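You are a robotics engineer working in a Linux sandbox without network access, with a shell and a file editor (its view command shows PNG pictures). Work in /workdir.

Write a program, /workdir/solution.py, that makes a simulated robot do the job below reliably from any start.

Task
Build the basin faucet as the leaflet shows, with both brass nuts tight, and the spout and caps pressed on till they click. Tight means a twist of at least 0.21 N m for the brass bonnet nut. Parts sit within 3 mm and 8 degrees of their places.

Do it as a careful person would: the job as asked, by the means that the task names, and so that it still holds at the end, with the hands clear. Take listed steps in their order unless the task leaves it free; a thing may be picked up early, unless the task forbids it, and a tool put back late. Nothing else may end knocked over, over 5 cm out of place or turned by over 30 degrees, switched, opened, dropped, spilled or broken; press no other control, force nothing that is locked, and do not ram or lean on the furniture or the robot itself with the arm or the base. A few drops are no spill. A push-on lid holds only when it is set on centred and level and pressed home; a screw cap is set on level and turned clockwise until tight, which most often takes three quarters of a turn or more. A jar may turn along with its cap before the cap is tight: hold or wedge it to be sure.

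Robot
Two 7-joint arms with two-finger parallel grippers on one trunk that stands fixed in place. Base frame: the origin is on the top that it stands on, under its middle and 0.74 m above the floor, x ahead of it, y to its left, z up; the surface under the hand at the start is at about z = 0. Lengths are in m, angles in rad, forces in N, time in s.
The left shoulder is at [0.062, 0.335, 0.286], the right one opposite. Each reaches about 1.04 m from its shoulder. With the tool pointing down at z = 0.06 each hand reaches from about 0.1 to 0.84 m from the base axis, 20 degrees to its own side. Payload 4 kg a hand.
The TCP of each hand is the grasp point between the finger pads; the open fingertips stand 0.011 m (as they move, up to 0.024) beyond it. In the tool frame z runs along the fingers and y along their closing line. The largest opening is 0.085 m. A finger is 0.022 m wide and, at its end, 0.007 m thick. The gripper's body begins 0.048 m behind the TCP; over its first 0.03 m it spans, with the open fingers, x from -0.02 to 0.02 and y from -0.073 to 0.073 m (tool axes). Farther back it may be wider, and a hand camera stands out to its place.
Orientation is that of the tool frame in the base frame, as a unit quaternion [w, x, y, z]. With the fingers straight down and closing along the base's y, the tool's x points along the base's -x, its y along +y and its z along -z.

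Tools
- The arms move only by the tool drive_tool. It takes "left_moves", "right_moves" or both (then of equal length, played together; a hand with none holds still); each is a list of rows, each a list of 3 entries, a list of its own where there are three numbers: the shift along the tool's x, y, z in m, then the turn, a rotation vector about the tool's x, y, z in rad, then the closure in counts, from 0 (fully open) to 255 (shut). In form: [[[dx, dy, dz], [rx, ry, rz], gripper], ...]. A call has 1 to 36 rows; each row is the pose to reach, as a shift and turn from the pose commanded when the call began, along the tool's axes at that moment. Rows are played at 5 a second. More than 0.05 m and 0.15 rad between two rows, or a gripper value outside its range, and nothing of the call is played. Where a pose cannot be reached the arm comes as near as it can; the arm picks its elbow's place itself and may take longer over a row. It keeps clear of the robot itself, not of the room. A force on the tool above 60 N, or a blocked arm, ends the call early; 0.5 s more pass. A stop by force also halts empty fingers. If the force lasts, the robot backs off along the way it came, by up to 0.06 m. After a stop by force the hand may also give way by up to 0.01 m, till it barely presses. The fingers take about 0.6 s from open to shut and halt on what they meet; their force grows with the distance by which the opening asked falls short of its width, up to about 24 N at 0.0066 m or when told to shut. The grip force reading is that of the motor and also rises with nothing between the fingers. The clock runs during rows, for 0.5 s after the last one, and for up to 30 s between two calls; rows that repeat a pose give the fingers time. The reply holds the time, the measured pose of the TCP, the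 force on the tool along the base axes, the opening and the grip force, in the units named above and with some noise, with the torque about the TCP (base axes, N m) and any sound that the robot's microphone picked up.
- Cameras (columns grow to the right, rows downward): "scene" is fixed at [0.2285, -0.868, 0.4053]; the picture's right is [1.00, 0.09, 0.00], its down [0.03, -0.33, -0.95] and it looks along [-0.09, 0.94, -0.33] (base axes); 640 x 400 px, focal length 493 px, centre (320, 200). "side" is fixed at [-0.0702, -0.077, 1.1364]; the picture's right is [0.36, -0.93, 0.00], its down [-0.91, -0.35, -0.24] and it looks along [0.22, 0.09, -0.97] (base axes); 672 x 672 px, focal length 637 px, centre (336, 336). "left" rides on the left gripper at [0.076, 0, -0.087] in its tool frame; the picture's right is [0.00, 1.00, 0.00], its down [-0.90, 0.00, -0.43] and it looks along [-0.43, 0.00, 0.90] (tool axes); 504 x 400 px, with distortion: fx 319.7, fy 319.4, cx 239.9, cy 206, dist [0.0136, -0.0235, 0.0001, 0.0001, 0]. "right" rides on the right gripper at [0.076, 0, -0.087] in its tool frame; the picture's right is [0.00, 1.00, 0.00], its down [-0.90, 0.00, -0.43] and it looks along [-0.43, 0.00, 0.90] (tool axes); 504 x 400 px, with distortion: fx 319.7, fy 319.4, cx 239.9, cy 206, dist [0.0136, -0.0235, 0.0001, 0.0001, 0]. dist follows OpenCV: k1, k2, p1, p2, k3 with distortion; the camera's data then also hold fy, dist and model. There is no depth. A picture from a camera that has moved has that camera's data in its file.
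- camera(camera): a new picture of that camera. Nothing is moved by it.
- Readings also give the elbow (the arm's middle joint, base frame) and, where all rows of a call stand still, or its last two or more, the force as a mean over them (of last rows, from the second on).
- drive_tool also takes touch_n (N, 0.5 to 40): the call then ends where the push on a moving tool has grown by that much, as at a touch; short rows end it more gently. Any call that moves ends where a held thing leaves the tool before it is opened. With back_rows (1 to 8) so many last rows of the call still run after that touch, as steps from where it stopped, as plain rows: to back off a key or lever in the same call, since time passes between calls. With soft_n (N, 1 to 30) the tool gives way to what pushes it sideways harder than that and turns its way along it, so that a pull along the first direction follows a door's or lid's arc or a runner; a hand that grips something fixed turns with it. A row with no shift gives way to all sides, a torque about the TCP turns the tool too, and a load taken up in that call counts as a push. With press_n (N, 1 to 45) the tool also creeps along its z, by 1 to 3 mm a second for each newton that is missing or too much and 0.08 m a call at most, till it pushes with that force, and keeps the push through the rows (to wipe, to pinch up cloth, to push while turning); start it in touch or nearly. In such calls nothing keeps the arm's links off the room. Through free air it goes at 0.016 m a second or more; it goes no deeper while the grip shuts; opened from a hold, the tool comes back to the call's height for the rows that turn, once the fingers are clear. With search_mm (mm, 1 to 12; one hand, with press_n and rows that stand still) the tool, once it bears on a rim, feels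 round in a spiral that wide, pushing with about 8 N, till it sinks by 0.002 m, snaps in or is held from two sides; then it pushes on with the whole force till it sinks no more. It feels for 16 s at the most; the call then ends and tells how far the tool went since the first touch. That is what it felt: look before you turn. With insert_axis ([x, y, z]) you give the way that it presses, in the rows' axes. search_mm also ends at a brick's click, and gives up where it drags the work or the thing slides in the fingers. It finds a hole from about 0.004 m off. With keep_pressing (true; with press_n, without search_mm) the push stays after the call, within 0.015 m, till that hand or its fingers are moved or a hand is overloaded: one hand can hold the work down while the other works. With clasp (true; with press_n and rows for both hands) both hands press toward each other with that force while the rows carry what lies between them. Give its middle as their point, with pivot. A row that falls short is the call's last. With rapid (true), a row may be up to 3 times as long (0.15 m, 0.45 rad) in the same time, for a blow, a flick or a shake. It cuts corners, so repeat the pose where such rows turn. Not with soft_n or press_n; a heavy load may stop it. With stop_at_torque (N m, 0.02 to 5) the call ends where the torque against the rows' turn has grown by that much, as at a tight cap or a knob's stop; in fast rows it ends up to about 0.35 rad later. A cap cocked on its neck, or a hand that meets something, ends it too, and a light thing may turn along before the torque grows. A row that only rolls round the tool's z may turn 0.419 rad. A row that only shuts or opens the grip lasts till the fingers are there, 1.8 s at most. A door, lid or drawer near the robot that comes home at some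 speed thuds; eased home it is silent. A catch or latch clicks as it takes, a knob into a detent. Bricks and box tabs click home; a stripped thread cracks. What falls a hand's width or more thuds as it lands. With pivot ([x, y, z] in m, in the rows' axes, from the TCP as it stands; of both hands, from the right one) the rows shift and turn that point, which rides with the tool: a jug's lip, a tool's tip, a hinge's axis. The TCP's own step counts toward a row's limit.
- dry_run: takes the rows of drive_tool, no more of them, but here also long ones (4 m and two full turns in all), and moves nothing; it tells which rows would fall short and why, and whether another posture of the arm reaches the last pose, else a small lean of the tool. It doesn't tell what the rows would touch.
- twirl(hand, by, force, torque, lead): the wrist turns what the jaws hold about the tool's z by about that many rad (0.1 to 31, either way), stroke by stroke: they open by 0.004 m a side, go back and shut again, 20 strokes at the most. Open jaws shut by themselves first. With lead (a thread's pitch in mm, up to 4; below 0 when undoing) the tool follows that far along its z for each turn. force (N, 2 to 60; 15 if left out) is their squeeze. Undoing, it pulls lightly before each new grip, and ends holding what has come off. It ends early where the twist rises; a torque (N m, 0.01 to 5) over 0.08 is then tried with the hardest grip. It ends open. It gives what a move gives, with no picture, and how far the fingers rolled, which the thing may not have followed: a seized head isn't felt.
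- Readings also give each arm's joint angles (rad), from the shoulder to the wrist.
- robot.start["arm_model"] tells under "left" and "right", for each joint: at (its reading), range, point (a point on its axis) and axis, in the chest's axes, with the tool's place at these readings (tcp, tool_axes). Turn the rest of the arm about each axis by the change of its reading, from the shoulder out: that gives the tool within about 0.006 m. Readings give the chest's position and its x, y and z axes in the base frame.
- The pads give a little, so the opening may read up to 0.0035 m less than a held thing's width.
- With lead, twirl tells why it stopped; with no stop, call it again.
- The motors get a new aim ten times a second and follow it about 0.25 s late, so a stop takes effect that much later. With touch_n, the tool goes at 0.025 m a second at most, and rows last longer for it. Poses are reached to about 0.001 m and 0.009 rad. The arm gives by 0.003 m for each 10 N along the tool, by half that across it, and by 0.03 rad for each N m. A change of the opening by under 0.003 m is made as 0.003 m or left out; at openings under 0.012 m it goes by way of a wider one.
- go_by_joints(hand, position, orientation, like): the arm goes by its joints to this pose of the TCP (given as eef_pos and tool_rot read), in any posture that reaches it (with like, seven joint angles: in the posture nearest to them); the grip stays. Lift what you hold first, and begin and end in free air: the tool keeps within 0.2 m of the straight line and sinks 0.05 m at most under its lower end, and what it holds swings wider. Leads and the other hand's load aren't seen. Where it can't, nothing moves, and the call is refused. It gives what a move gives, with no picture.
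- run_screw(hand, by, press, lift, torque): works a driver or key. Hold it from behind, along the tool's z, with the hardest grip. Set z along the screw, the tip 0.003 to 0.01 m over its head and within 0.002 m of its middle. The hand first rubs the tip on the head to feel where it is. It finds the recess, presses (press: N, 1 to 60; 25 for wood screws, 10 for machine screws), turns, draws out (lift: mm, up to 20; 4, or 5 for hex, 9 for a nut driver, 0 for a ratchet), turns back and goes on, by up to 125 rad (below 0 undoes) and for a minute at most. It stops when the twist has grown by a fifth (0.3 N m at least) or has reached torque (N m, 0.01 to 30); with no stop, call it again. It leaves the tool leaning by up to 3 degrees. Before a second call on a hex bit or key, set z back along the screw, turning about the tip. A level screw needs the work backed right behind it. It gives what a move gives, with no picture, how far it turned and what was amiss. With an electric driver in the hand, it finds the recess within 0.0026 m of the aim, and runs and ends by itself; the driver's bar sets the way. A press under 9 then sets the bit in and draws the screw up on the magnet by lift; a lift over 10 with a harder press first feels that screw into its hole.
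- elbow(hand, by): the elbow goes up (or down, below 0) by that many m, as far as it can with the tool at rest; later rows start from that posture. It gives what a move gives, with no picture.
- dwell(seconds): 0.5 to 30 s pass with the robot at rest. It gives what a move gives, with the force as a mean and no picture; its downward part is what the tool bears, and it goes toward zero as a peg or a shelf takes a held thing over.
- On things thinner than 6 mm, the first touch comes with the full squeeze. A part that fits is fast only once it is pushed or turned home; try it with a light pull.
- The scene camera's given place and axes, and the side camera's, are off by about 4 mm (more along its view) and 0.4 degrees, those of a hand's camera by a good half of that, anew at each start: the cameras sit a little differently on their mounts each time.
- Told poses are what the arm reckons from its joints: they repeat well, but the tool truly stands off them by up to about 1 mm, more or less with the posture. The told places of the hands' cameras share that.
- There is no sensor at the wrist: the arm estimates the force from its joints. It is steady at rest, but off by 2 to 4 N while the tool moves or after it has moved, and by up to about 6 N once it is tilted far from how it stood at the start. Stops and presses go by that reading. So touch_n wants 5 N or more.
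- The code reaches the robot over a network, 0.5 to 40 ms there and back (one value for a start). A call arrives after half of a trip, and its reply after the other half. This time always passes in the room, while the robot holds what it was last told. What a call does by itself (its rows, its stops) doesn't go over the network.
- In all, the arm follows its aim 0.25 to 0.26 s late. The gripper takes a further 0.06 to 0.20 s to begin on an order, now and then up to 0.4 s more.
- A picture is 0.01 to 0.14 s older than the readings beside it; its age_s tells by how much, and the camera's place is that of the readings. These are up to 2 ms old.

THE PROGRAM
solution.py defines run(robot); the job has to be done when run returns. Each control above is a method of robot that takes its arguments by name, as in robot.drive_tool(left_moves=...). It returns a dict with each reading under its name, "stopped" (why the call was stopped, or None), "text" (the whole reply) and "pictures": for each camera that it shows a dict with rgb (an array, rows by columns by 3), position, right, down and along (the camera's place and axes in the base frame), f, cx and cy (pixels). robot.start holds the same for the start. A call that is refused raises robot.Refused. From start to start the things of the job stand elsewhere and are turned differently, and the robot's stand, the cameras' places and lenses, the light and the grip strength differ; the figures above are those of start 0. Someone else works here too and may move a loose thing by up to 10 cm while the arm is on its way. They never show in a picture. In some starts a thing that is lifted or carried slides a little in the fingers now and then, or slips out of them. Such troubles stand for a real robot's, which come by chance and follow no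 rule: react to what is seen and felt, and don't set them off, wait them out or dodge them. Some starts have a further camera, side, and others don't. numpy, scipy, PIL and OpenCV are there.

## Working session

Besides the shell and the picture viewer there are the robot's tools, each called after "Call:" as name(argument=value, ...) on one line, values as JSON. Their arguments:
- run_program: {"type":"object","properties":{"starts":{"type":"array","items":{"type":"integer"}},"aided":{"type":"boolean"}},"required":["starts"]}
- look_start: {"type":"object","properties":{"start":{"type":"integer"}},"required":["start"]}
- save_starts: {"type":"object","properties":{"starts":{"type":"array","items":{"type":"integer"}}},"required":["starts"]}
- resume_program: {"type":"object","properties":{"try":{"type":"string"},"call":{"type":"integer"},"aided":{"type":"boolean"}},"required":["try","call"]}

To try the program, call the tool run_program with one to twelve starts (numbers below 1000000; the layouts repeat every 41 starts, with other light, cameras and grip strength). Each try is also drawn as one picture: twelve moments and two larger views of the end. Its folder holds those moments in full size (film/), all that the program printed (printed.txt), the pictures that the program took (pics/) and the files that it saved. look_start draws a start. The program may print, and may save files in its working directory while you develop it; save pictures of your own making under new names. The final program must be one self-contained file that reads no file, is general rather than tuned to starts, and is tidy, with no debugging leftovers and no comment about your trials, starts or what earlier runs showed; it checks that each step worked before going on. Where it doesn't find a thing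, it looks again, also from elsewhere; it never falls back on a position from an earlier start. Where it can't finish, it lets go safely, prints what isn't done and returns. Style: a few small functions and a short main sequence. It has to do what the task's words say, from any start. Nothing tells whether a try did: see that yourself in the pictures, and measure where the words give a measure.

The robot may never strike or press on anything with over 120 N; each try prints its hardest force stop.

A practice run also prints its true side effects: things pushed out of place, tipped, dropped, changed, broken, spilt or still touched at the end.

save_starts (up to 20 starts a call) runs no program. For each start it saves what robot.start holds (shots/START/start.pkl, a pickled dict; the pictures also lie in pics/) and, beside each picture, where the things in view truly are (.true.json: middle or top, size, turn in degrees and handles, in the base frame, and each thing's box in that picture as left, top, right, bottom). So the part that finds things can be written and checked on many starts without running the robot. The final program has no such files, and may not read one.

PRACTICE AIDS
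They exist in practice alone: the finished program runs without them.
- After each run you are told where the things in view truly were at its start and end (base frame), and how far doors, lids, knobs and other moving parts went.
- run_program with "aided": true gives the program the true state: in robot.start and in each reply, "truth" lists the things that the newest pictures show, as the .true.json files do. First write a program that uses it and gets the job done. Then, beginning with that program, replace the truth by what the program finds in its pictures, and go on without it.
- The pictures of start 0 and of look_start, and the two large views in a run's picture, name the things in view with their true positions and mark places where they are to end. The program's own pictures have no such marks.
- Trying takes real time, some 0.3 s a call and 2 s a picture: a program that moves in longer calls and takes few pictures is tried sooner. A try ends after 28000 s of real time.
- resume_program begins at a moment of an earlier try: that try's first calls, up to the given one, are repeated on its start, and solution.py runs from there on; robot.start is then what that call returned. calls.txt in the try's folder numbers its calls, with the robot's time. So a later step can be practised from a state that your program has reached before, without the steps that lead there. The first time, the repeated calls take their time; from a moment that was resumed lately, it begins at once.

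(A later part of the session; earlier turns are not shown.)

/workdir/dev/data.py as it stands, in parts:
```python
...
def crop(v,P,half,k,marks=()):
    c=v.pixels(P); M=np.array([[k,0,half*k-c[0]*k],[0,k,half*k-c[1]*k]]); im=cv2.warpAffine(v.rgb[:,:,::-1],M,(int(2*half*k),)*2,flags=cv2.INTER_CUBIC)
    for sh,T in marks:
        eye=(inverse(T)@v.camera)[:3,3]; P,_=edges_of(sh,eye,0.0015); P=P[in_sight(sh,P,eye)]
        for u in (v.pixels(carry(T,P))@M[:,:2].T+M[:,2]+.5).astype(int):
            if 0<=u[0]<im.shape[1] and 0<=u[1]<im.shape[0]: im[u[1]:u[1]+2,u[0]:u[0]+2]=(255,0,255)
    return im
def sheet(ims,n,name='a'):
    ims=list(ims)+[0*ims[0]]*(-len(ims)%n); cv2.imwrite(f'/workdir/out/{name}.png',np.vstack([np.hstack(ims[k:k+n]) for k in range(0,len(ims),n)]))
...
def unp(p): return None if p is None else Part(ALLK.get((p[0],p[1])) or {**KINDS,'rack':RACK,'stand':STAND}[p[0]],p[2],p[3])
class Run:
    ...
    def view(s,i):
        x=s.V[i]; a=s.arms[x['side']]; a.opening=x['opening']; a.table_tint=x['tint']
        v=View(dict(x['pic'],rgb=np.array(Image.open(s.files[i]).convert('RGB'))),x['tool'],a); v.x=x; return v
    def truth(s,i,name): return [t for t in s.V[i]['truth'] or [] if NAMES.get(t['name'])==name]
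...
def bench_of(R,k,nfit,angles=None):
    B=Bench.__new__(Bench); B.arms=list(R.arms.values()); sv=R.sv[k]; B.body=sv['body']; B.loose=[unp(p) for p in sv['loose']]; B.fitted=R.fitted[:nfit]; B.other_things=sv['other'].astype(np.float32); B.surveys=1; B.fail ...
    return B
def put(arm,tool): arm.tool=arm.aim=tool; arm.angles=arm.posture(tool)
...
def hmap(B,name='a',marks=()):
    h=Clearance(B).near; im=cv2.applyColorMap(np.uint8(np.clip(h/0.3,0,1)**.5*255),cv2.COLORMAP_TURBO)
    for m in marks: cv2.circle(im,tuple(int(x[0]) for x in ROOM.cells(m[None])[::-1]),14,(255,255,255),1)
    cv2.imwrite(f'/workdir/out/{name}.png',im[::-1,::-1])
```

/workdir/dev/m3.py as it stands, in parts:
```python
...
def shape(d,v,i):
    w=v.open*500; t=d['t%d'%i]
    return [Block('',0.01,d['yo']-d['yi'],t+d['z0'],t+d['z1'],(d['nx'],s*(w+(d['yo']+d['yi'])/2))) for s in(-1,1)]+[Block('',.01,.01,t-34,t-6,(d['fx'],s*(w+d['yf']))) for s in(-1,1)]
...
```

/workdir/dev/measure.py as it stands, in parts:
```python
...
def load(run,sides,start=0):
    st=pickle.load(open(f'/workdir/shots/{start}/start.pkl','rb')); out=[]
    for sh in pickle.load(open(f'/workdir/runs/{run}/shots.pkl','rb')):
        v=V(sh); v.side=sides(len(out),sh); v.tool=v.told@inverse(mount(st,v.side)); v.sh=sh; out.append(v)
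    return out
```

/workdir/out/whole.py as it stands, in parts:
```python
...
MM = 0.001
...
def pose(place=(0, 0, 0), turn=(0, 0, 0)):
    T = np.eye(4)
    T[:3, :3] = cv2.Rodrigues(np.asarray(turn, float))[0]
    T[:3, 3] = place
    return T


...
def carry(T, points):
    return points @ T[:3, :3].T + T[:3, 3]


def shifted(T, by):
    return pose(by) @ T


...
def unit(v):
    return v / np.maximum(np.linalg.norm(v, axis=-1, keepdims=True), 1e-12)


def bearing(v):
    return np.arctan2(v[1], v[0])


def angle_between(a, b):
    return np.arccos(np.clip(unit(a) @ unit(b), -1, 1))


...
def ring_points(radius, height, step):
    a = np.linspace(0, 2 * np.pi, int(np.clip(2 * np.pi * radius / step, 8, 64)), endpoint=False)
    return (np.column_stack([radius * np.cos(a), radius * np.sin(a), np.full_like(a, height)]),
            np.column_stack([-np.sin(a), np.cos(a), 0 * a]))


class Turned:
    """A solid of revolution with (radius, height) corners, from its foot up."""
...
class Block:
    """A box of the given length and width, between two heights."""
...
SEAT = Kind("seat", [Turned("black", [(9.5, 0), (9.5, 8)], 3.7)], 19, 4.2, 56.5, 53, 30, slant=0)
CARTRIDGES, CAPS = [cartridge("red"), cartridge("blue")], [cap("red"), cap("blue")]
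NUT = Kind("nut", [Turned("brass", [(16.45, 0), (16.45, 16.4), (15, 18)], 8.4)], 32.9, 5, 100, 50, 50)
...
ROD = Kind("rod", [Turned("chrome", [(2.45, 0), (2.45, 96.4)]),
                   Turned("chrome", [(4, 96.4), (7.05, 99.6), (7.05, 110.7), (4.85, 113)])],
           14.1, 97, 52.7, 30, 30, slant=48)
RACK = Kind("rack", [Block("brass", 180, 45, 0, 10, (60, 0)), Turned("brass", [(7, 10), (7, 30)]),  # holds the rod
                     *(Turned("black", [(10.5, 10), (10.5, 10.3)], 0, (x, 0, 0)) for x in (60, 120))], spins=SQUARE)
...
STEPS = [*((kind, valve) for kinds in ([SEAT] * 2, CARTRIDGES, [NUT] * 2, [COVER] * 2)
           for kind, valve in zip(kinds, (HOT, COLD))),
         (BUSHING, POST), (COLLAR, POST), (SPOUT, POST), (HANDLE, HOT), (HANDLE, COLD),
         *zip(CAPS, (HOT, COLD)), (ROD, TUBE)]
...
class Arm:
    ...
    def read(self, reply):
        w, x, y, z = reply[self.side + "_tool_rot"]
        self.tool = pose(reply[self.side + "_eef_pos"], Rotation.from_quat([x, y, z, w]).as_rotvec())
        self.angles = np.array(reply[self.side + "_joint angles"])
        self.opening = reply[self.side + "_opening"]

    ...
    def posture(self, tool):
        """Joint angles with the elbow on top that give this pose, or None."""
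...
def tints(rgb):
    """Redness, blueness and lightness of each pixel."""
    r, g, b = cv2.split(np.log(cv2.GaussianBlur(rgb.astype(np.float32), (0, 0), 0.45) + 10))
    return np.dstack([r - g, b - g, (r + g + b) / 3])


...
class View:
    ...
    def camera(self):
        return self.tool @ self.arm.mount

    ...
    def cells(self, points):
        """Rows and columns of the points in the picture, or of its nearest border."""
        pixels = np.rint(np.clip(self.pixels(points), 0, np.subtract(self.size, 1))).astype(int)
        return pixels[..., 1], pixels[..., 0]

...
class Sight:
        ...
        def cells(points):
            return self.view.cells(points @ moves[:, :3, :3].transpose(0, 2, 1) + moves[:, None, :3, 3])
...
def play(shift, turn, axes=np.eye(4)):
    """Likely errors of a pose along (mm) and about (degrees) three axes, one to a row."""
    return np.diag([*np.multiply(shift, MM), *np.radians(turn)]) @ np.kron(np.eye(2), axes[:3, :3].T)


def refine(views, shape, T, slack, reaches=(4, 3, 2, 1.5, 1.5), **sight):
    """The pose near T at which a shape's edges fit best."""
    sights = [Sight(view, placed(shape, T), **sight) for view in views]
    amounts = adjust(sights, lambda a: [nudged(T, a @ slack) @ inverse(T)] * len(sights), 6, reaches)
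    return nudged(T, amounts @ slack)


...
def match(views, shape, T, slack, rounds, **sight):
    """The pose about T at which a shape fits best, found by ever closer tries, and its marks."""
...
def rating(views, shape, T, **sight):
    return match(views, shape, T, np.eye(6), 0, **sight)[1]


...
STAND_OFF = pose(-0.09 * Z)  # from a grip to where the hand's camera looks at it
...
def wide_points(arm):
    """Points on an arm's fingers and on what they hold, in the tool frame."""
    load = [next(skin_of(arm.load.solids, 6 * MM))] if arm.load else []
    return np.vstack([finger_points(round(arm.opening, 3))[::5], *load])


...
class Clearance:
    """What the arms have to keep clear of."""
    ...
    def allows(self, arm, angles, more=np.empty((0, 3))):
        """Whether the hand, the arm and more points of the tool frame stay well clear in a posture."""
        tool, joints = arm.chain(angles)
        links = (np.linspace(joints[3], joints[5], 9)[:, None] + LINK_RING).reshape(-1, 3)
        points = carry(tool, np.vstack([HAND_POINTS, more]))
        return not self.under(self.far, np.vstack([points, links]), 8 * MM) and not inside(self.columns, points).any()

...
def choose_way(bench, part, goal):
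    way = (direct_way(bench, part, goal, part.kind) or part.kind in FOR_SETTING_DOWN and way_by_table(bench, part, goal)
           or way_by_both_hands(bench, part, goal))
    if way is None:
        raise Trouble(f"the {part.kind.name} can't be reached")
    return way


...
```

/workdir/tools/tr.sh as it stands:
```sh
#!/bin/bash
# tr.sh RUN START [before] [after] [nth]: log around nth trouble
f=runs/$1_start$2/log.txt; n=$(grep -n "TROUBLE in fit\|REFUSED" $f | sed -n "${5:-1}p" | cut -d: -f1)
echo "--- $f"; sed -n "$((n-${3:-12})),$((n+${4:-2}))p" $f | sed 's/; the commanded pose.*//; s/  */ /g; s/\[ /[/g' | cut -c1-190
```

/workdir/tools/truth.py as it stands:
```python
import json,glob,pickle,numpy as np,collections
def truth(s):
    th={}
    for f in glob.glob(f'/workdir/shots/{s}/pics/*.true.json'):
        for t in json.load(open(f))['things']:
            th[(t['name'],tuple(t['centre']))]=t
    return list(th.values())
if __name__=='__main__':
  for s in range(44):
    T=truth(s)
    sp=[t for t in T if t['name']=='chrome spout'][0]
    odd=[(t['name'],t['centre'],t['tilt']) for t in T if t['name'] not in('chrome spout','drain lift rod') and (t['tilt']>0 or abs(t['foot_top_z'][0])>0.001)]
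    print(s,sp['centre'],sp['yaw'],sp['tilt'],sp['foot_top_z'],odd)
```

View /workdir/out/a.png

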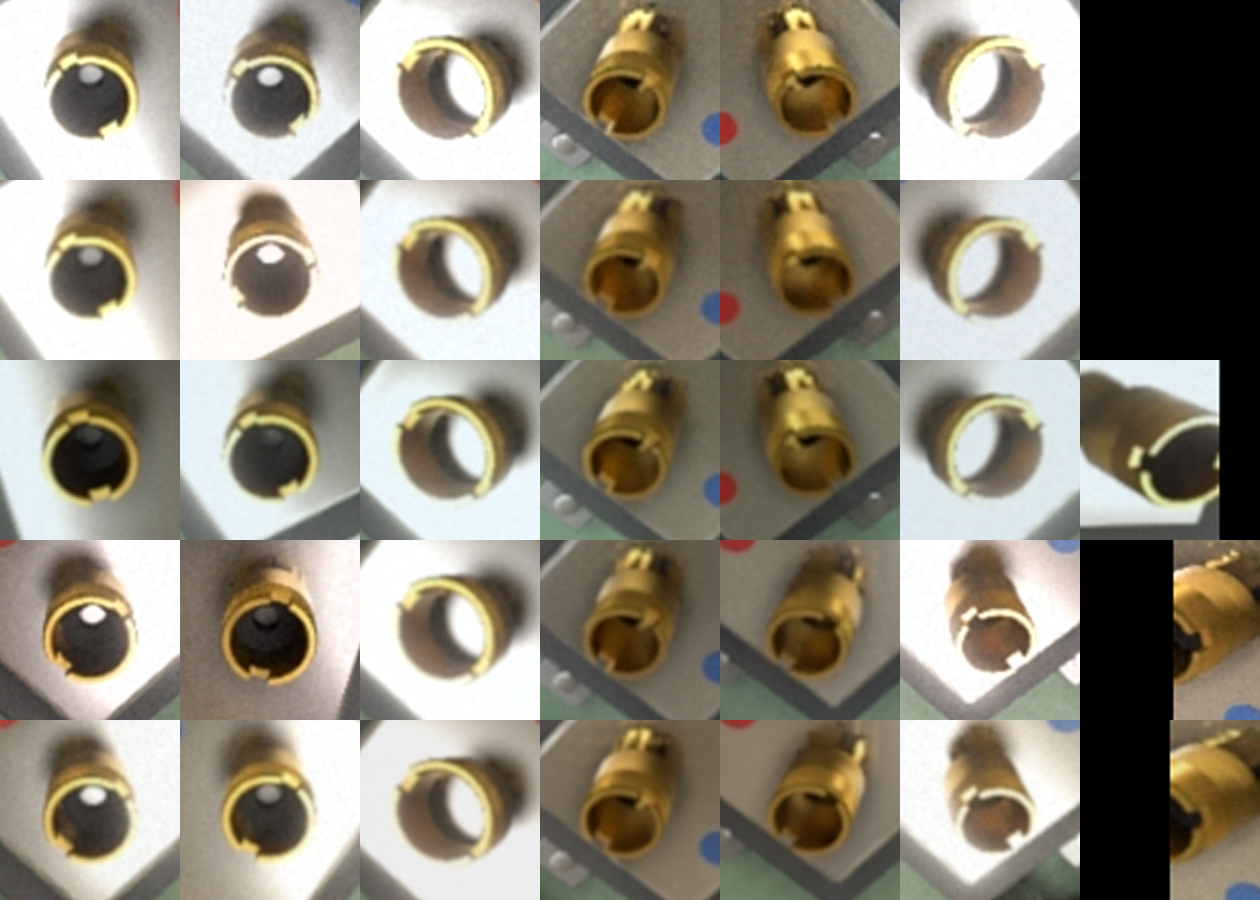

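```bash
cd /workdir/dev && cat > v4.py <<'E'
from data import *
def feat(v,T):
    P=np.vstack([ring_points(r*MM,26.5*MM,MM)[0] for r in (2,4,6,8)]); c=v.cells(carry(T,P))
    if not v.clear[c].mean()>.8: return None
    t=tints(v.rgb)-v.arm.table_tint; m=t[c]
    plate=np.median(t[v.cells(carry(T,ring_points(24*MM,0,MM)[0]))],axis=0)
    warm=m[:,0]-m[:,1]; 
    ang=np.degrees(angle_between(v.camera[:3,3]-T[:3,3],Z))
    dark=(m[:,2]<plate[2]-.45)&(warm<.45)
    return ang,np.median(warm),np.median(m[:,2])-plate[2],dark.mean(),(v.paints[c][:,7]/255).mean()
pos,neg=[],[]
for d in sorted(glob.glob('../runs/022_*')):
    R=Run(d[8:])
    for k in (0,1):
        T=R.body@pose(np.array([*STEPS[k][1],30])*MM)
        for i,x in enumerate(R.V):
            if x['stack'][-1:]==['check'] and x['step']==k: pos.append(feat(R.view(i),T))
            elif x['step']==k and 'line_up' in x['stack'] and 'feel_load' not in x['stack'] or 14<=i<22 and k<2 and x['stack'][-1]=='survey': neg.append(feat(R.view(i),T))
for n,a in(('pos',pos),('neg',neg)):
    a=np.array([x for x in a if x]); a=a[a[:,0]<30]; print(n,len(a)); print(np.percentile(a,[0,5,25,50,75,95,100],axis=0).round(2))
E
python v4.py; cat > v5.py <<'E'
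from data import *
for s in (112,113,116,117,119,120,123):
    R=Run(f'022_start{s}'); B=bench_of(R,-1,0)
    idx=[i for i,x in enumerate(R.V) if x.get('part') and x['part'][0]=='rod' and 'take' in x['stack']][:2]
    vs=[R.view(i) for i in idx]; rack=[p for p in bench_of(R,0,0).loose if p.kind is RACK][0]; rod=unp(vs[0].x['part'])
    r2=refine(vs,RACK.shape,rack.pose,play((1.5,1.5,0),(0,0,1)))
    r3=refine(vs,[Turned("",[(7,29.9),(7,30)],3.3)],r2,play((.7,.7,0),(0,0,0)),(2,1.5,1.5),screens=rod.solids)
    knob=carry(rod.pose,.105*Z); t=R.truth(idx[-1],'rod')[0]
    out=[]
    for r in (rack.pose,r2,r3):
        m=carry(r,.03*Z); m=m+.87*MM*unit((knob-m)*(1,1,0)); a=unit(knob-m); mid=knob-.0485*a
        out.append((np.degrees(angle_between(a,Z)).round(1),((t['centre']-mid)*1e3)[:2].round(1)))
    print(s,t['tilt'],out,(r2-rack.pose)[:2,3]*1e3,(r3-r2)[:2,3]*1e3)
E
python v5.py
```

```text
pos 22
[[17.66  0.05 -1.59  0.6   0.  ]
 [17.72  0.05 -1.54  0.81  0.  ]
 [17.86  0.07 -1.29  0.87  0.01]
 [18.05  0.07 -1.18  0.9   0.05]
 [18.19  0.08 -1.06  0.94  0.09]
 [18.39  0.17 -0.93  0.98  0.14]
 [18.69  0.23 -0.92  0.98  0.31]]
neg 135
[[13.31  0.13 -1.53  0.    0.01]
 [13.64  0.16 -1.32  0.01  0.08]
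 [13.99  0.2  -0.85  0.06  0.23]
 [14.32  0.61 -0.63  0.27  0.62]
 [21.67  0.67 -0.33  0.64  0.92]
 [22.06  0.98 -0.18  0.74  0.96]
 [22.43  1.03 -0.12  0.88  0.97]]Traceback (most recent call last):
  File "/workdir/dev/v5.py", line 7, in <module>
    r3=refine(vs,[Turned("",[(7,29.9),(7,30)],3.3)],r2,play((.7,.7,0),(0,0,0)),(2,1.5,1.5),screens=rod.solids)
  File "/workdir/out/whole.py", line 610, in refine
    sights = [Sight(view, placed(shape, T), **sight) for view in views]
              ~~~~~^^^^^^^^^^^^^^^^^^^^^^^^^^^^^^^^^
  File "/workdir/out/whole.py", line 560, in __init__
    self.paints = [PAINTS.index(paint) for paint in np.where(mirrors_table, "mirror", paints)[seen]]
                   ~~~~~~~~~~~~^^^^^^^
ValueError: np.str_('') is not in list
```

```bash
cd /workdir/dev && sed -i 's/dark=(m\[:,2\]<plate\[2\]-.45)&(warm<.45)/dark=(m[:,2]<plate[2]-.6)\&(warm<.16)/' v4.py && python v4.py | cut -c1-40; sed -i 's/Turned("",/Turned("brass",/' v5.py; python v5.py
```

```text
pos 22
[[17.66  0.05 -1.59  0.44  0.  ]
 [17.72  0.05 -1.54  0.49  0.  ]
 [17.86  0.07 -1.29  0.71  0.01]
 [18.05  0.07 -1.18  0.76  0.05]
 [18.19  0.08 -1.06  0.83  0.09]
 [18.39  0.17 -0.93  0.86  0.14]
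 [18.69  0.23 -0.92  0.88  0.31]]
neg 135
[[13.31  0.13 -1.53  0.    0.01]
 [13.64  0.16 -1.32  0.    0.08]
 [13.99  0.2  -0.85  0.    0.23]
 [14.32  0.61 -0.63  0.06  0.62]
 [21.67  0.67 -0.33  0.1   0.92]
 [22.06  0.98 -0.18  0.16  0.96]
 [22.43  1.03 -0.12  0.21  0.97]]
112 4 [(np.float64(23.0), array([  1.3, -17.4])), (np.float64(22.8), array([  1.2, -17.2])), (np.float64(22.9), array([  1.1, -17.2]))] [ 0.16  -0.301] [0.063 0.034]
113 2 [(np.float64(4.4), array([-1.9, -1.7])), (np.float64(4.1), array([-1.7, -1.7])), (np.float64(4.2), array([-1.7, -1.7]))] [-0.377  0.135] [0.075 0.002]
116 2 [(np.float64(3.9), array([-0.7, -2.2])), (np.float64(3.5), array([-0.5, -2. ])), (np.float64(3.5), array([-0.4, -2. ]))] [-0.322 -0.407] [-0.186  0.115]
117 4 [(np.float64(6.0), array([-1.6,  0.6])), (np.float64(5.4), array([-1.1,  0.4])), (np.float64(5.5), array([-1.1,  0.4]))] [-0.906  0.382] [ 0.095 -0.152]
119 2 [(np.float64(2.0), array([-0.5,  0. ])), (np.float64(2.2), array([-0.7, -0.1])), (np.float64(2.0), array([-0.5, -0.1]))] [0.318 0.348] [-0.322 -0.14 ]
120 4 [(np.float64(4.2), array([-0.8, -1.9])), (np.float64(3.6), array([-1. , -1.4])), (np.float64(3.4), array([-1.1, -1.2]))] [ 0.219 -0.807] [ 0.138 -0.333]
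123 2 [(np.float64(2.5), array([-0.6, -1.2])), (np.float64(1.8), array([-0. , -1.3])), (np.float64(1.8), array([-0.1, -1.2]))] [-1.052  0.094] [ 0.121 -0.202]
```

```bash
cd /workdir/dev && cat > v6.py <<'E'
from data import *
ims=[]
for s in (113,116,117,120,123,119):
    R=Run(f'022_start{s}')
    idx=[i for i,x in enumerate(R.V) if x.get('part') and x['part'][0]=='rod' and 'take' in x['stack']][:2]
    vs=[R.view(i) for i in idx]; rack=[p for p in bench_of(R,0,0).loose if p.kind is RACK][0]; rod=unp(vs[0].x['part'])
    r2=refine(vs,RACK.shape,rack.pose,play((1.5,1.5,0),(0,0,1)))
    print(s,np.degrees(bearing(r2[:3,0])).round(),[ (t['name'],t['centre'],t['yaw'],t['size']) for t in vs[0].x['truth'] if 'rod' in t['name'] or 'rack' in t['name'] or 'tray' in t['name']], r2[:2,3])
    for v in vs: ims.append(crop(v,carry(r2,.04*Z),55,3,[(RACK.shape,r2),(ROD.shape[1:],rod.pose)]))
sheet(ims,4)
E
python v6.py
```

```text
113 91.0 [('drain lift rod', [0.414, 0.284, 0.062], -91.0, [0.014, 0.014, 0.113])] [0.419 0.287]
116 85.0 [('drain lift rod', [0.388, 0.275, 0.062], -93.0, [0.014, 0.014, 0.113])] [0.391 0.279]
117 8.0 [('drain lift rod', [0.738, -0.056, 0.061], -175.0, [0.014, 0.014, 0.113])] [ 0.741 -0.06 ]
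120 100.0 [('drain lift rod', [0.403, 0.45, 0.061], -78.0, [0.014, 0.014, 0.113])] [0.402 0.453]
123 82.0 [('drain lift rod', [0.428, 0.434, 0.062], -98.0, [0.014, 0.014, 0.113])] [0.43  0.436]
119 101.0 [('drain lift rod', [0.434, 0.207, 0.062], -79.0, [0.014, 0.014, 0.113])] [0.437 0.207]
```

View /workdir/out/a.png

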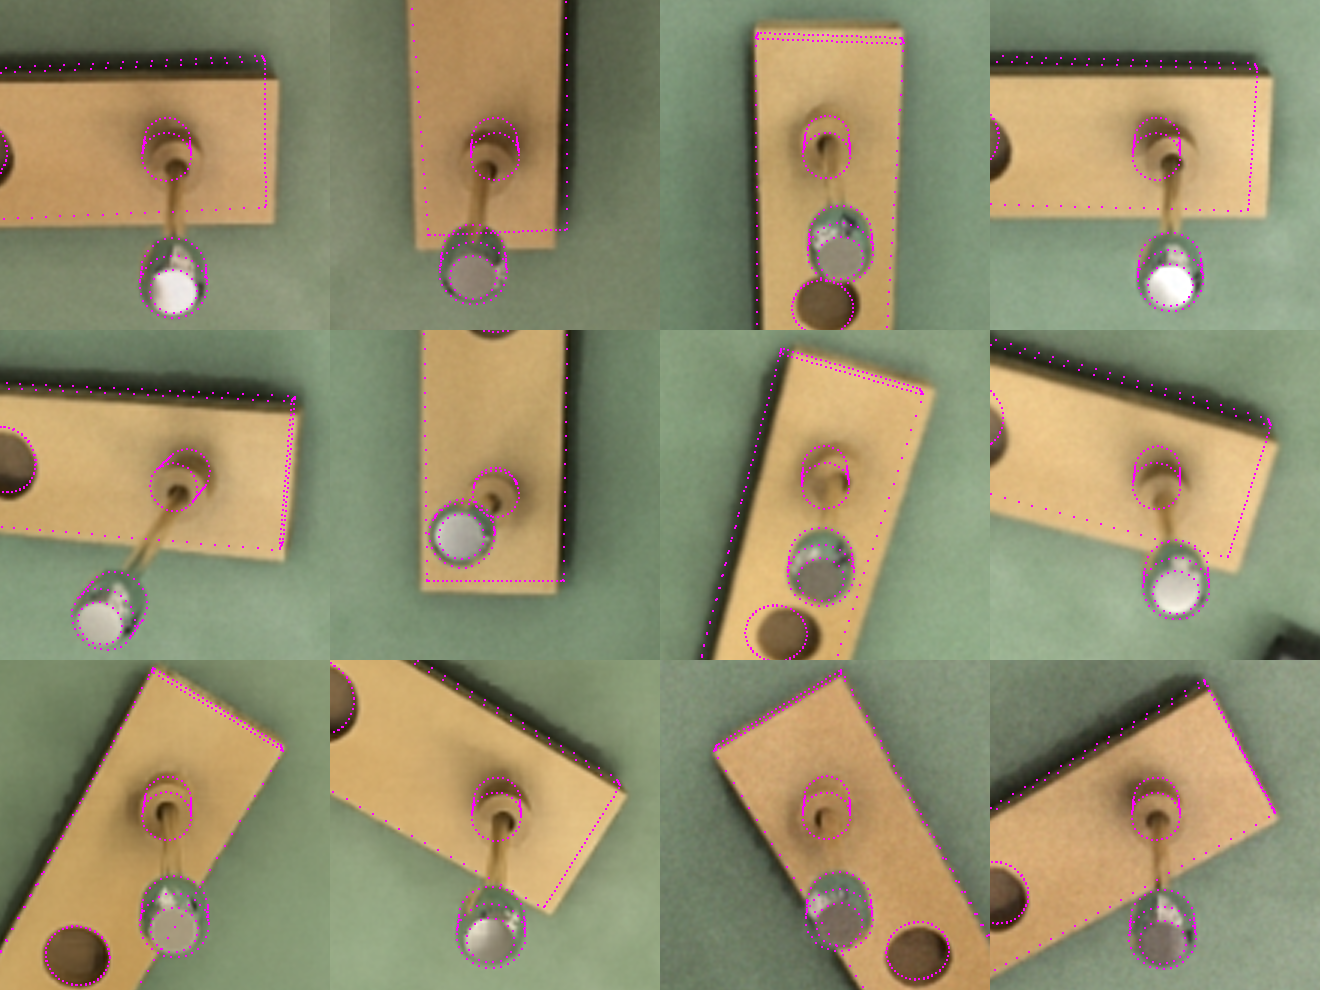

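```bash
cd /workdir/dev && cat > v6.py <<'E'
from data import *
ims=[]
for s in (113,116,117,120,123,119,112):
    R=Run(f'022_start{s}')
    idx=[i for i,x in enumerate(R.V) if x.get('part') and x['part'][0]=='rod' and 'take' in x['stack']][:2]
    vs=[R.view(i) for i in idx]; rack=[p for p in bench_of(R,-1 if s==112 else 0,0).loose if p.kind is RACK][0]; rod=unp(vs[0].x['part'])
    r1=match(vs,RACK.shape,rack.pose,play((3,3,0),(0,0,2)),5,screens=rod.solids)[0]
    r2=refine(vs,RACK.shape,r1,play((.7,.7,0),(0,0,.5)),(2,1.5,1.5),screens=rod.solids)
    knob=carry(rod.pose,.105*Z); t=R.truth(idx[-1],'rod')[0]
    out=[]
    for r in (r1,r2):
        m=carry(r,.03*Z); m=m+.87*MM*unit((knob-m)*(1,1,0)); a=unit(knob-m); mid=knob-.0485*a
        out+=[np.degrees(angle_between(a,Z)).round(1),(r[:3,:3].T@(t['centre']-mid)*1e3)[:2].round(1)]
    print(s,t['tilt'],*out,(r2-rack.pose)[:2,3]*1e3,np.degrees(bearing(r2[:3,0])).round(1),t['yaw'])
    if s!=112:
      for v in vs: ims.append(crop(v,carry(r2,.04*Z+.03*X),110,1.5,[(RACK.shape,r2),(ROD.shape[1:],rod.pose)]))
sheet(ims,4)
E
python v6.py
```

```text
113 2 2.3 [-0.7  0.4] 2.2 [-0.7  0.3] [-2.662 -1.7  ] 90.1 -91.0
116 2 2.1 [-0.9 -0.3] 2.5 [-1.1 -0. ] [-0.982 -1.958] 86.7 -93.0
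117 4 4.6 [-0.3  0. ] 4.2 [-0.2 -0.3] [-2.489  1.408] 7.9 -175.0
120 4 4.9 [-0.4 -0.8] 5.0 [-0.4 -0.9] [-3.235 -3.267] 101.6 -78.0
123 2 1.7 [-1.  -0.1] 1.6 [-1.1 -0.2] [-1.179 -0.235] 82.3 -98.0
119 2 2.6 [-0.7  1. ] 2.6 [-0.7  1. ] [0.559 1.87 ] 101.7 -79.0
112 4 4.8 [ 0.1 -1.6] 4.8 [ 0.3 -1.6] [ 0.59 -0.95] 55.1 -95.0
```

View /workdir/out/a.png

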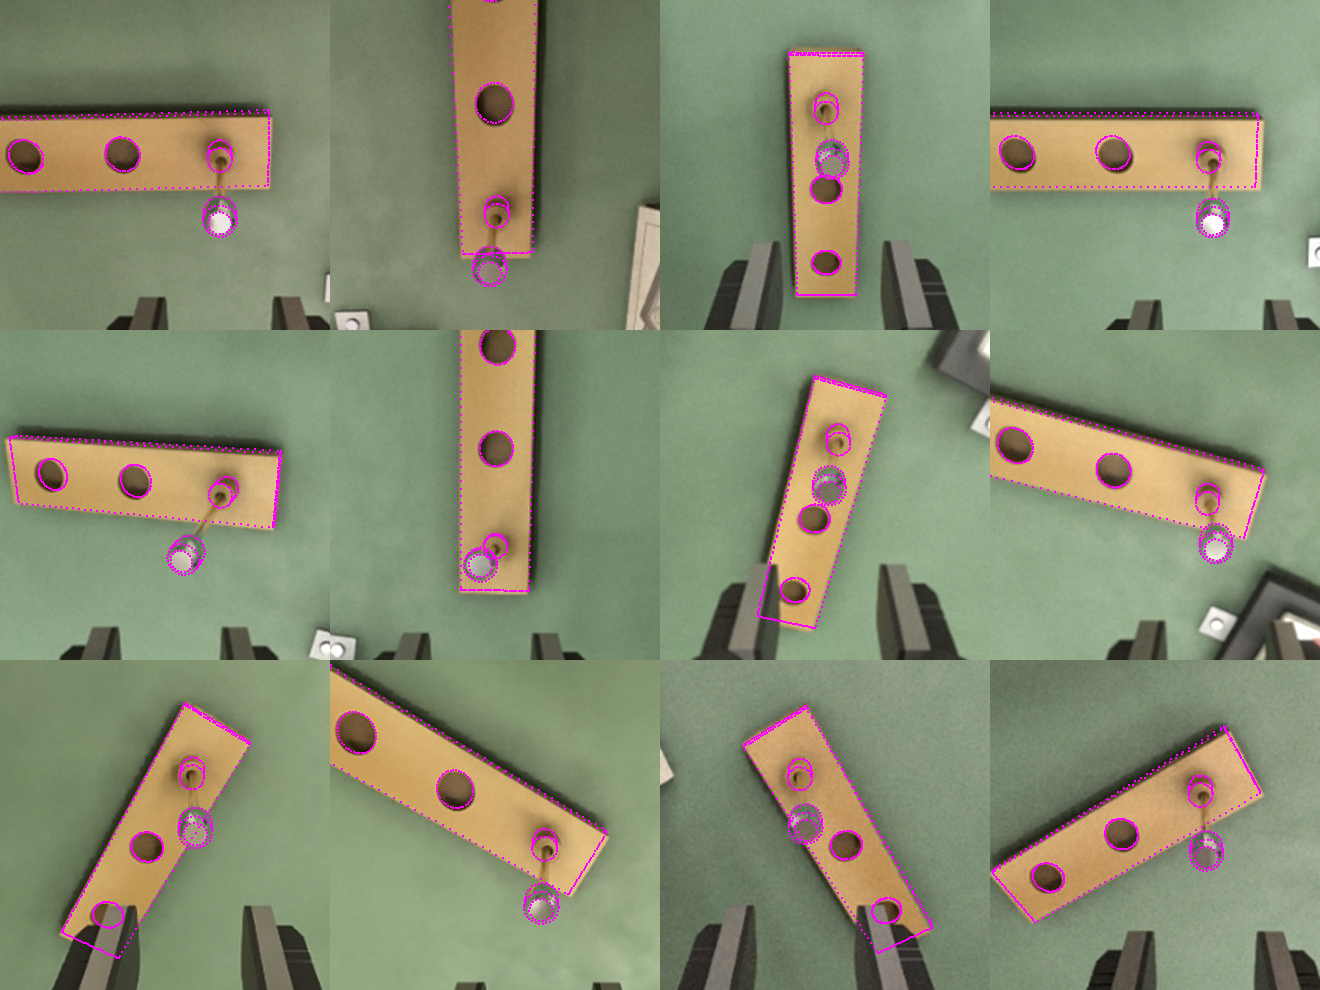

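```bash
cd /workdir/dev && cat > v7.py <<'E'
from data import *
S=[]
for s in (113,116,117,120,123,119,112):
    R=Run(f'022_start{s}')
    idx=[i for i,x in enumerate(R.V) if x.get('part') and x['part'][0]=='rod' and 'take' in x['stack']][:2]
    vs=[R.view(i) for i in idx]; rack=[p for p in bench_of(R,-1 if s==112 else 0,0).loose if p.kind is RACK][0]; rod=unp(vs[0].x['part'])
    S.append((vs,match(vs,RACK.shape,rack.pose,play((3,3,0),(0,0,2)),5,screens=rod.solids)[0],rod,R.truth(idx[-1],'rod')[0]))
def shape(p):
    L,W,H,c,bh,br,hr,h1,h2=p
    return [Block("brass",L,W,0,H,(c,0)),Turned("brass",[(br,H),(br,bh)]),*(Turned("black",[(hr,H),(hr,H+.1)],0,(x,0,0)) for x in (h1,h2))]
def ev(p,show=False):
    sh=shape(p); m=[]
    for vs,T,rod,t in S:
        T=refine(vs,sh,T,play((1,1,0),(0,0,.5)),(3,2,1.5,1.5),screens=rod.solids); m.append(rating(vs,sh,T,screens=rod.solids)[0])
        if show:
            knob=carry(rod.pose,.105*Z); b=carry(T,p[4]*MM*Z); b=b+.87*MM*unit((knob-b)*(1,1,0)); a=unit(knob-b); print(t['tilt'],np.degrees(angle_between(a,Z)).round(1),(T[:3,:3].T@(t['centre']-knob+.0485*a)*1e3)[:2].round(1))
    return np.mean(m)
p=np.array([180,45,10,60,30,7,10.5,60,120.]); best=ev(p); print(best)
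for step in (1,1,.5):
    for k in range(len(p)):
        for sg in (1,-1):
            while True:
                q=p.copy(); q[k]+=sg*step; e=ev(q)
                if e>best: p,best=q,e
                else: break
    print(p,best)
ev(p,True)
E
time python v7.py
```

```text
0.4765264328428267
[183.   45.   14.   60.   30.    8.   10.5  59.  119. ] 0.6010466295493975
[182.   44.   16.   60.   29.    8.   10.5  59.  119. ] 0.6291999372553706
[181.5  44.   16.   59.   29.    7.5  10.5  59.  119. ] 0.6387763168967279
2 1.9 [-0.7  0. ]
2 1.8 [-0.4 -0.3]
4 4.0 [-0.2 -0.4]
4 4.6 [-0.3 -0.6]
2 1.8 [-0.9 -0. ]
2 2.0 [-0.6  0.5]
4 5.1 [ 0.  -1.3]
real	0m36.481s
user	0m36.086s
sys	0m0.223s
```

```bash
cd /workdir && tools/tr.sh 022 118 9 3 1; tools/tr.sh 022 115 8 1 1; tools/tr.sh 022 121 10 1 2; cd dev; cat > v8.py <<'E'
from data import *
o=collections.defaultdict(list)
for d in sorted(glob.glob('../runs/022_*')):
    for v in pickle.load(open(d+'/views.pkl','rb'))['views']:
        if v.get('felt'): o[v['felt'][0].split()[-1],v['felt'][1]].append(v['opening']*1e3)
for k,a in o.items(): print(k,np.percentile(a,[0,5,50,95,100]).round(1))
E
python v8.py
```

```text
--- runs/022_start118/log.txt
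 345 666.8 let_go 
 346 667.7 . drive r 1 [0. 0. 0.] -> [304.9 90.1 71.6] F [-0.2 -0.5 0.3] o 60.4 
 347 668.6 . drive r 2 [0. 0. 0.] -> [304.9 90.1 71.6] F [-0.2 -0.5 0.4] o 60.4 
 348 670.0 . drive r 4 [0. 0. -30.] -> [304.4 90. 102.3] F [-0.6 -1.1 -0.5] o 60.4 
 349 670.9 . drive r 2 [0. 0. -60.] -> [304.2 89.1 162.3] F [1.1 -0.2 -0.6] o 60.4 
 349 670.9 fit =========== 5 nut (0, 80)
 349 670.9 take 
 349 670.9 choose_way= right slant 0 goal [304.32 -69.9 49.66] cpu 0.1
 349 670.9 TROUBLE in take the right arm has no free way
 349 670.9 TROUBLE in fit the right arm has no free way
 349 670.9 free_hands 
 349 670.9 survey 
 350 675.7 . go_by r -> [559.7 19. 498.8] F [-0.8 -0.2 -1.8] o 60.4 miss 0.5 dq 0.02
--- runs/022_start115/log.txt
 150 281.9 . drive l 2 [0. 0. 0.] -> [339.8 -40.8 28.3] F [-0.2 0.2 0. ] o 31.2 
 151 283.2 . drive l 4 [0. 0. -30.] -> [338. -49.2 57.3] F [0.1 -0.5 -1.7] o 31.2 
 152 284.3 . drive l 3 [-0. 0. -60.] -> [332.6 -65.8 115.3] F [0.5 -0.2 -2. ] o 31.2 
 152 284.3 take 
 152 284.3 choose_way= right slant 0 goal [305.12 179.88 53.1 ] cpu 0.9
 153 287.2 . go_by l -> [582. -6.1 487.9] F [0. 1.1 -0.6] o 31.2 miss 0.8 dq 0.01
 154 289.8 . go_by l -> [499.9 261.7 921.8] F [-1.3 1.5 -0.1] o 31.2 miss 3.5 dq 0.02
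 154 289.8 TROUBLE in take the left hand stopped short
 154 289.8 TROUBLE in fit the left hand stopped short
 154 289.8 free_hands 
--- runs/022_start121/log.txt
 634 1189.5 . go_by l -> [460.7 -15.2 364.8] F [1. -3.1 -5.1] o 29.5 miss 0.6 dq 0.01
 636 1190.6 feel_load= v117 [-35.07 0.21 8.91] [56.17 -0.4 ] true-est [-1.71 -1.67 3.73] yaw -84.0/-180 tilt 49/56 cpu 0.4
 637 1194.5 . go_by r -> [462.2 -137. 426.8] F [3.6 0.7 -0.4] o 38.3 miss 0.8 dq 0.03
 638 1195.4 . drive r 1 [0. -0. 0.] -> [461.7 -136.9 426.4] F [3.9 0.6 -0.7] o 44.5 
 639 1196.3 . drive r 2 [0. -0. 0.] -> [461.7 -136.9 426.4] F [3.9 0.5 -0.7] o 44.5 
 641 1197.4 grasp 
 642 1198.5 . drive r 2 [0.27 -0.28 54.9 ] -> [461.1 -90.4 396.6] F [1.2 1. -0.5] o 44.5 
 643 1200.0 . drive r 8 [0. -0. 35.] {'touch_n': 8} -> [460.7 -79.7 389.4] F [2.6 1.3 -0.8] o 44.5 STOP: stopped in row 5 (right hand): the force on the tool changed by as much as was asked
 643 1200.0 TROUBLE in grasp the right hand stopped short
 643 1200.0 TROUBLE in hand_over the right hand stopped short
 643 1200.0 TROUBLE in fit the right hand stopped short
 643 1200.0 free_hands 
('seat', 19) [14.8 14.8 15.6 16.4 16.4]
('cartridge', 7.9) [7.9 7.9 8.  8.1 8.1]
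('nut', 32.9) [31.9 31.9 32.5 32.9 32.9]
('cover', 41.8) [40.8 40.8 41.3 42.  42. ]
('bushing', 26) [25.2 25.2 25.2 26.  26. ]
('collar', 44) [42.3 42.3 43.7 44.1 44.1]
('spout', 30) [29.5 29.5 30.  30.1 30.1]
('handle', 30.5) [29.9 29.9 30.  30.7 31.1]
('cap', 20.9) [20.3 20.3 20.7 20.9 20.9]
('rod', 14.1) [13.5 13.6 14.  14.2 14.3]
('handle', 59) [58.8 58.8 58.8 58.8 58.8]
```

```bash
cd /workdir/dev; cat > v9.py <<'E'
from data import *
R=Run('022_start118'); B=bench_of(R,0,5); arm=R.arms['right']
c=[c for c in R.D['calls'] if isinstance(c[2],dict)]
arm.read(c[348][2]); arm.aim=arm.tool; put(R.arms['left'],R.arms['left'].rest)
print(arm.tool[:3,3],arm.angles,arm.posture(arm.tool))
nuts=[p for p in B.loose if p.kind is NUT]; print([(p.pose[:3,3],p.mark) for p in nuts])
B.loose=[p for p in B.loose if p.kind not in (SEAT,*CARTRIDGES)]
for p in nuts:
    w=choose_way(B,p,B.body@pose((0,.08,.05))); tool=p.pose@w.grip@STAND_OFF; print(w.arm.side,tool[:3,3],w.arm.posture(tool))
    if w.arm is not arm: continue
    C=Clearance(B); pts=wide_points(arm)
    for lift,rise in ((0,0),(.09,.09),(.18,.18),(.27,.27),(.27,0)):
        s,e=arm.posture(shifted(arm.aim,lift*Z)),arm.posture(shifted(tool,rise*Z))
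        print(lift,rise,s,e, '' if s is None or e is None else ''.join('.x'[not C.allows(arm,a,pts)] for a in np.linspace(s,e,40)))
hmap(B)
E
python v9.py
```

```text
[0.304 0.089 0.162] [ 1.492  0.623  0.724  1.623 -0.463  1.061 -2.691] None
[(array([0.204, 0.304, 0.   ]), np.float64(0.8088385661037533)), (array([0.116, 0.202, 0.   ]), np.float64(0.846042289833153))]
right [0.204 0.304 0.118] [ 1.345  0.981 -0.     0.888 -0.     1.273 -2.654]
0 0 None [ 1.345  0.981 -0.     0.888 -0.     1.273 -2.654] 
0.09 0.09 None [ 1.345  0.927 -0.     0.71  -0.     1.505 -2.654] 
0.18 0.18 None [ 1.345  0.971 -0.     0.327 -0.     1.843 -2.654] 
0.27 0.27 None None 
0.27 0 None [ 1.345  0.981 -0.     0.888 -0.     1.273 -2.654] 
right [0.141 0.195 0.117] [ 1.254  0.719 -0.     1.493 -0.339  0.973 -1.317]
0 0 None [ 1.254  0.719 -0.     1.493 -0.339  0.973 -1.317] 
0.09 0.09 None [ 1.254  0.61  -0.     1.374 -0.301  1.189 -1.399] 
0.18 0.18 None [ 1.254  0.547 -0.     1.187 -0.282  1.43  -1.473] 
0.27 0.27 None [ 1.254  0.542 -0.     0.908 -0.281  1.703 -1.552] 
0.27 0 None [ 1.254  0.719 -0.     1.493 -0.339  0.973 -1.317] 
```

```bash
cd /workdir/dev; cat > v10.py <<'E'
from data import *
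out=[]
for s in range(112,124):
    R=Run(f'022_start{s}'); vs=[R.view(i) for i in range(14,22) if R.V[i]['stack'][-1]=='survey']
    best=None
    for x in np.arange(-42,-36.9,.5):
        for h in np.arange(48,57,1.):
          for bore in (3.3,4.4):
            sh=[Turned("chrome",[(6,h-.1),(6,h)],bore,(x,0,0))]
            out.append((s,x,h,bore,rating(vs,sh,R.body)[0]))
    if s>115: break
out=np.array(out)
for bore in (3.3,4.4):
  print(bore,np.arange(-42,-36.9,.5))
  for h in np.arange(48,57,1.): print(h,np.array([out[(out[:,1]==x)&(out[:,2]==h)&(out[:,3]==bore),4].mean() for x in np.arange(-42,-36.9,.5)]).round(2))
E
time python v10.py; cat > v11.py <<'E'
from data import *
ims=[]
for s in (112,116):
    R=Run(f'022_start{s}')
    for i in range(14,22): ims.append(crop(R.view(i),carry(R.body,np.array([-.04,0,.048])),20,7))
sheet(ims,4)
E
python v11.py
```

```text
3.3 [-42.  -41.5 -41.  -40.5 -40.  -39.5 -39.  -38.5 -38.  -37.5 -37. ]
48.0 [0.28 0.31 0.32 0.32 0.31 0.29 0.27 0.25 0.21 0.16 0.12]
49.0 [0.28 0.32 0.33 0.34 0.33 0.32 0.31 0.28 0.25 0.19 0.13]
50.0 [0.26 0.31 0.35 0.35 0.35 0.33 0.33 0.31 0.28 0.22 0.16]
51.0 [0.24 0.29 0.34 0.36 0.36 0.34 0.34 0.32 0.29 0.24 0.18]
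52.0 [0.22 0.26 0.31 0.35 0.36 0.36 0.34 0.33 0.3  0.26 0.2 ]
53.0 [0.19 0.23 0.28 0.32 0.35 0.36 0.35 0.33 0.31 0.26 0.22]
54.0 [0.17 0.21 0.25 0.28 0.32 0.34 0.34 0.34 0.31 0.27 0.23]
55.0 [0.14 0.19 0.22 0.26 0.28 0.31 0.33 0.32 0.31 0.28 0.23]
56.0 [0.12 0.16 0.2  0.23 0.25 0.27 0.29 0.3  0.3  0.28 0.23]
4.4 [-42.  -41.5 -41.  -40.5 -40.  -39.5 -39.  -38.5 -38.  -37.5 -37. ]
48.0 [0.28 0.3  0.31 0.32 0.32 0.31 0.29 0.26 0.23 0.17 0.12]
49.0 [0.29 0.32 0.34 0.35 0.35 0.34 0.33 0.3  0.26 0.2  0.14]
50.0 [0.29 0.33 0.35 0.38 0.38 0.37 0.36 0.33 0.29 0.22 0.16]
51.0 [0.28 0.32 0.36 0.39 0.4  0.4  0.38 0.35 0.31 0.24 0.18]
52.0 [0.25 0.31 0.35 0.39 0.41 0.42 0.41 0.37 0.32 0.26 0.19]
53.0 [0.21 0.27 0.33 0.37 0.41 0.42 0.42 0.38 0.34 0.27 0.21]
54.0 [0.17 0.24 0.3  0.35 0.39 0.41 0.41 0.39 0.34 0.28 0.22]
55.0 [0.13 0.19 0.26 0.32 0.36 0.38 0.39 0.38 0.34 0.29 0.23]
56.0 [0.1  0.15 0.21 0.27 0.32 0.35 0.37 0.36 0.33 0.29 0.23]
real	0m16.181s
user	0m16.042s
sys	0m0.364s
```

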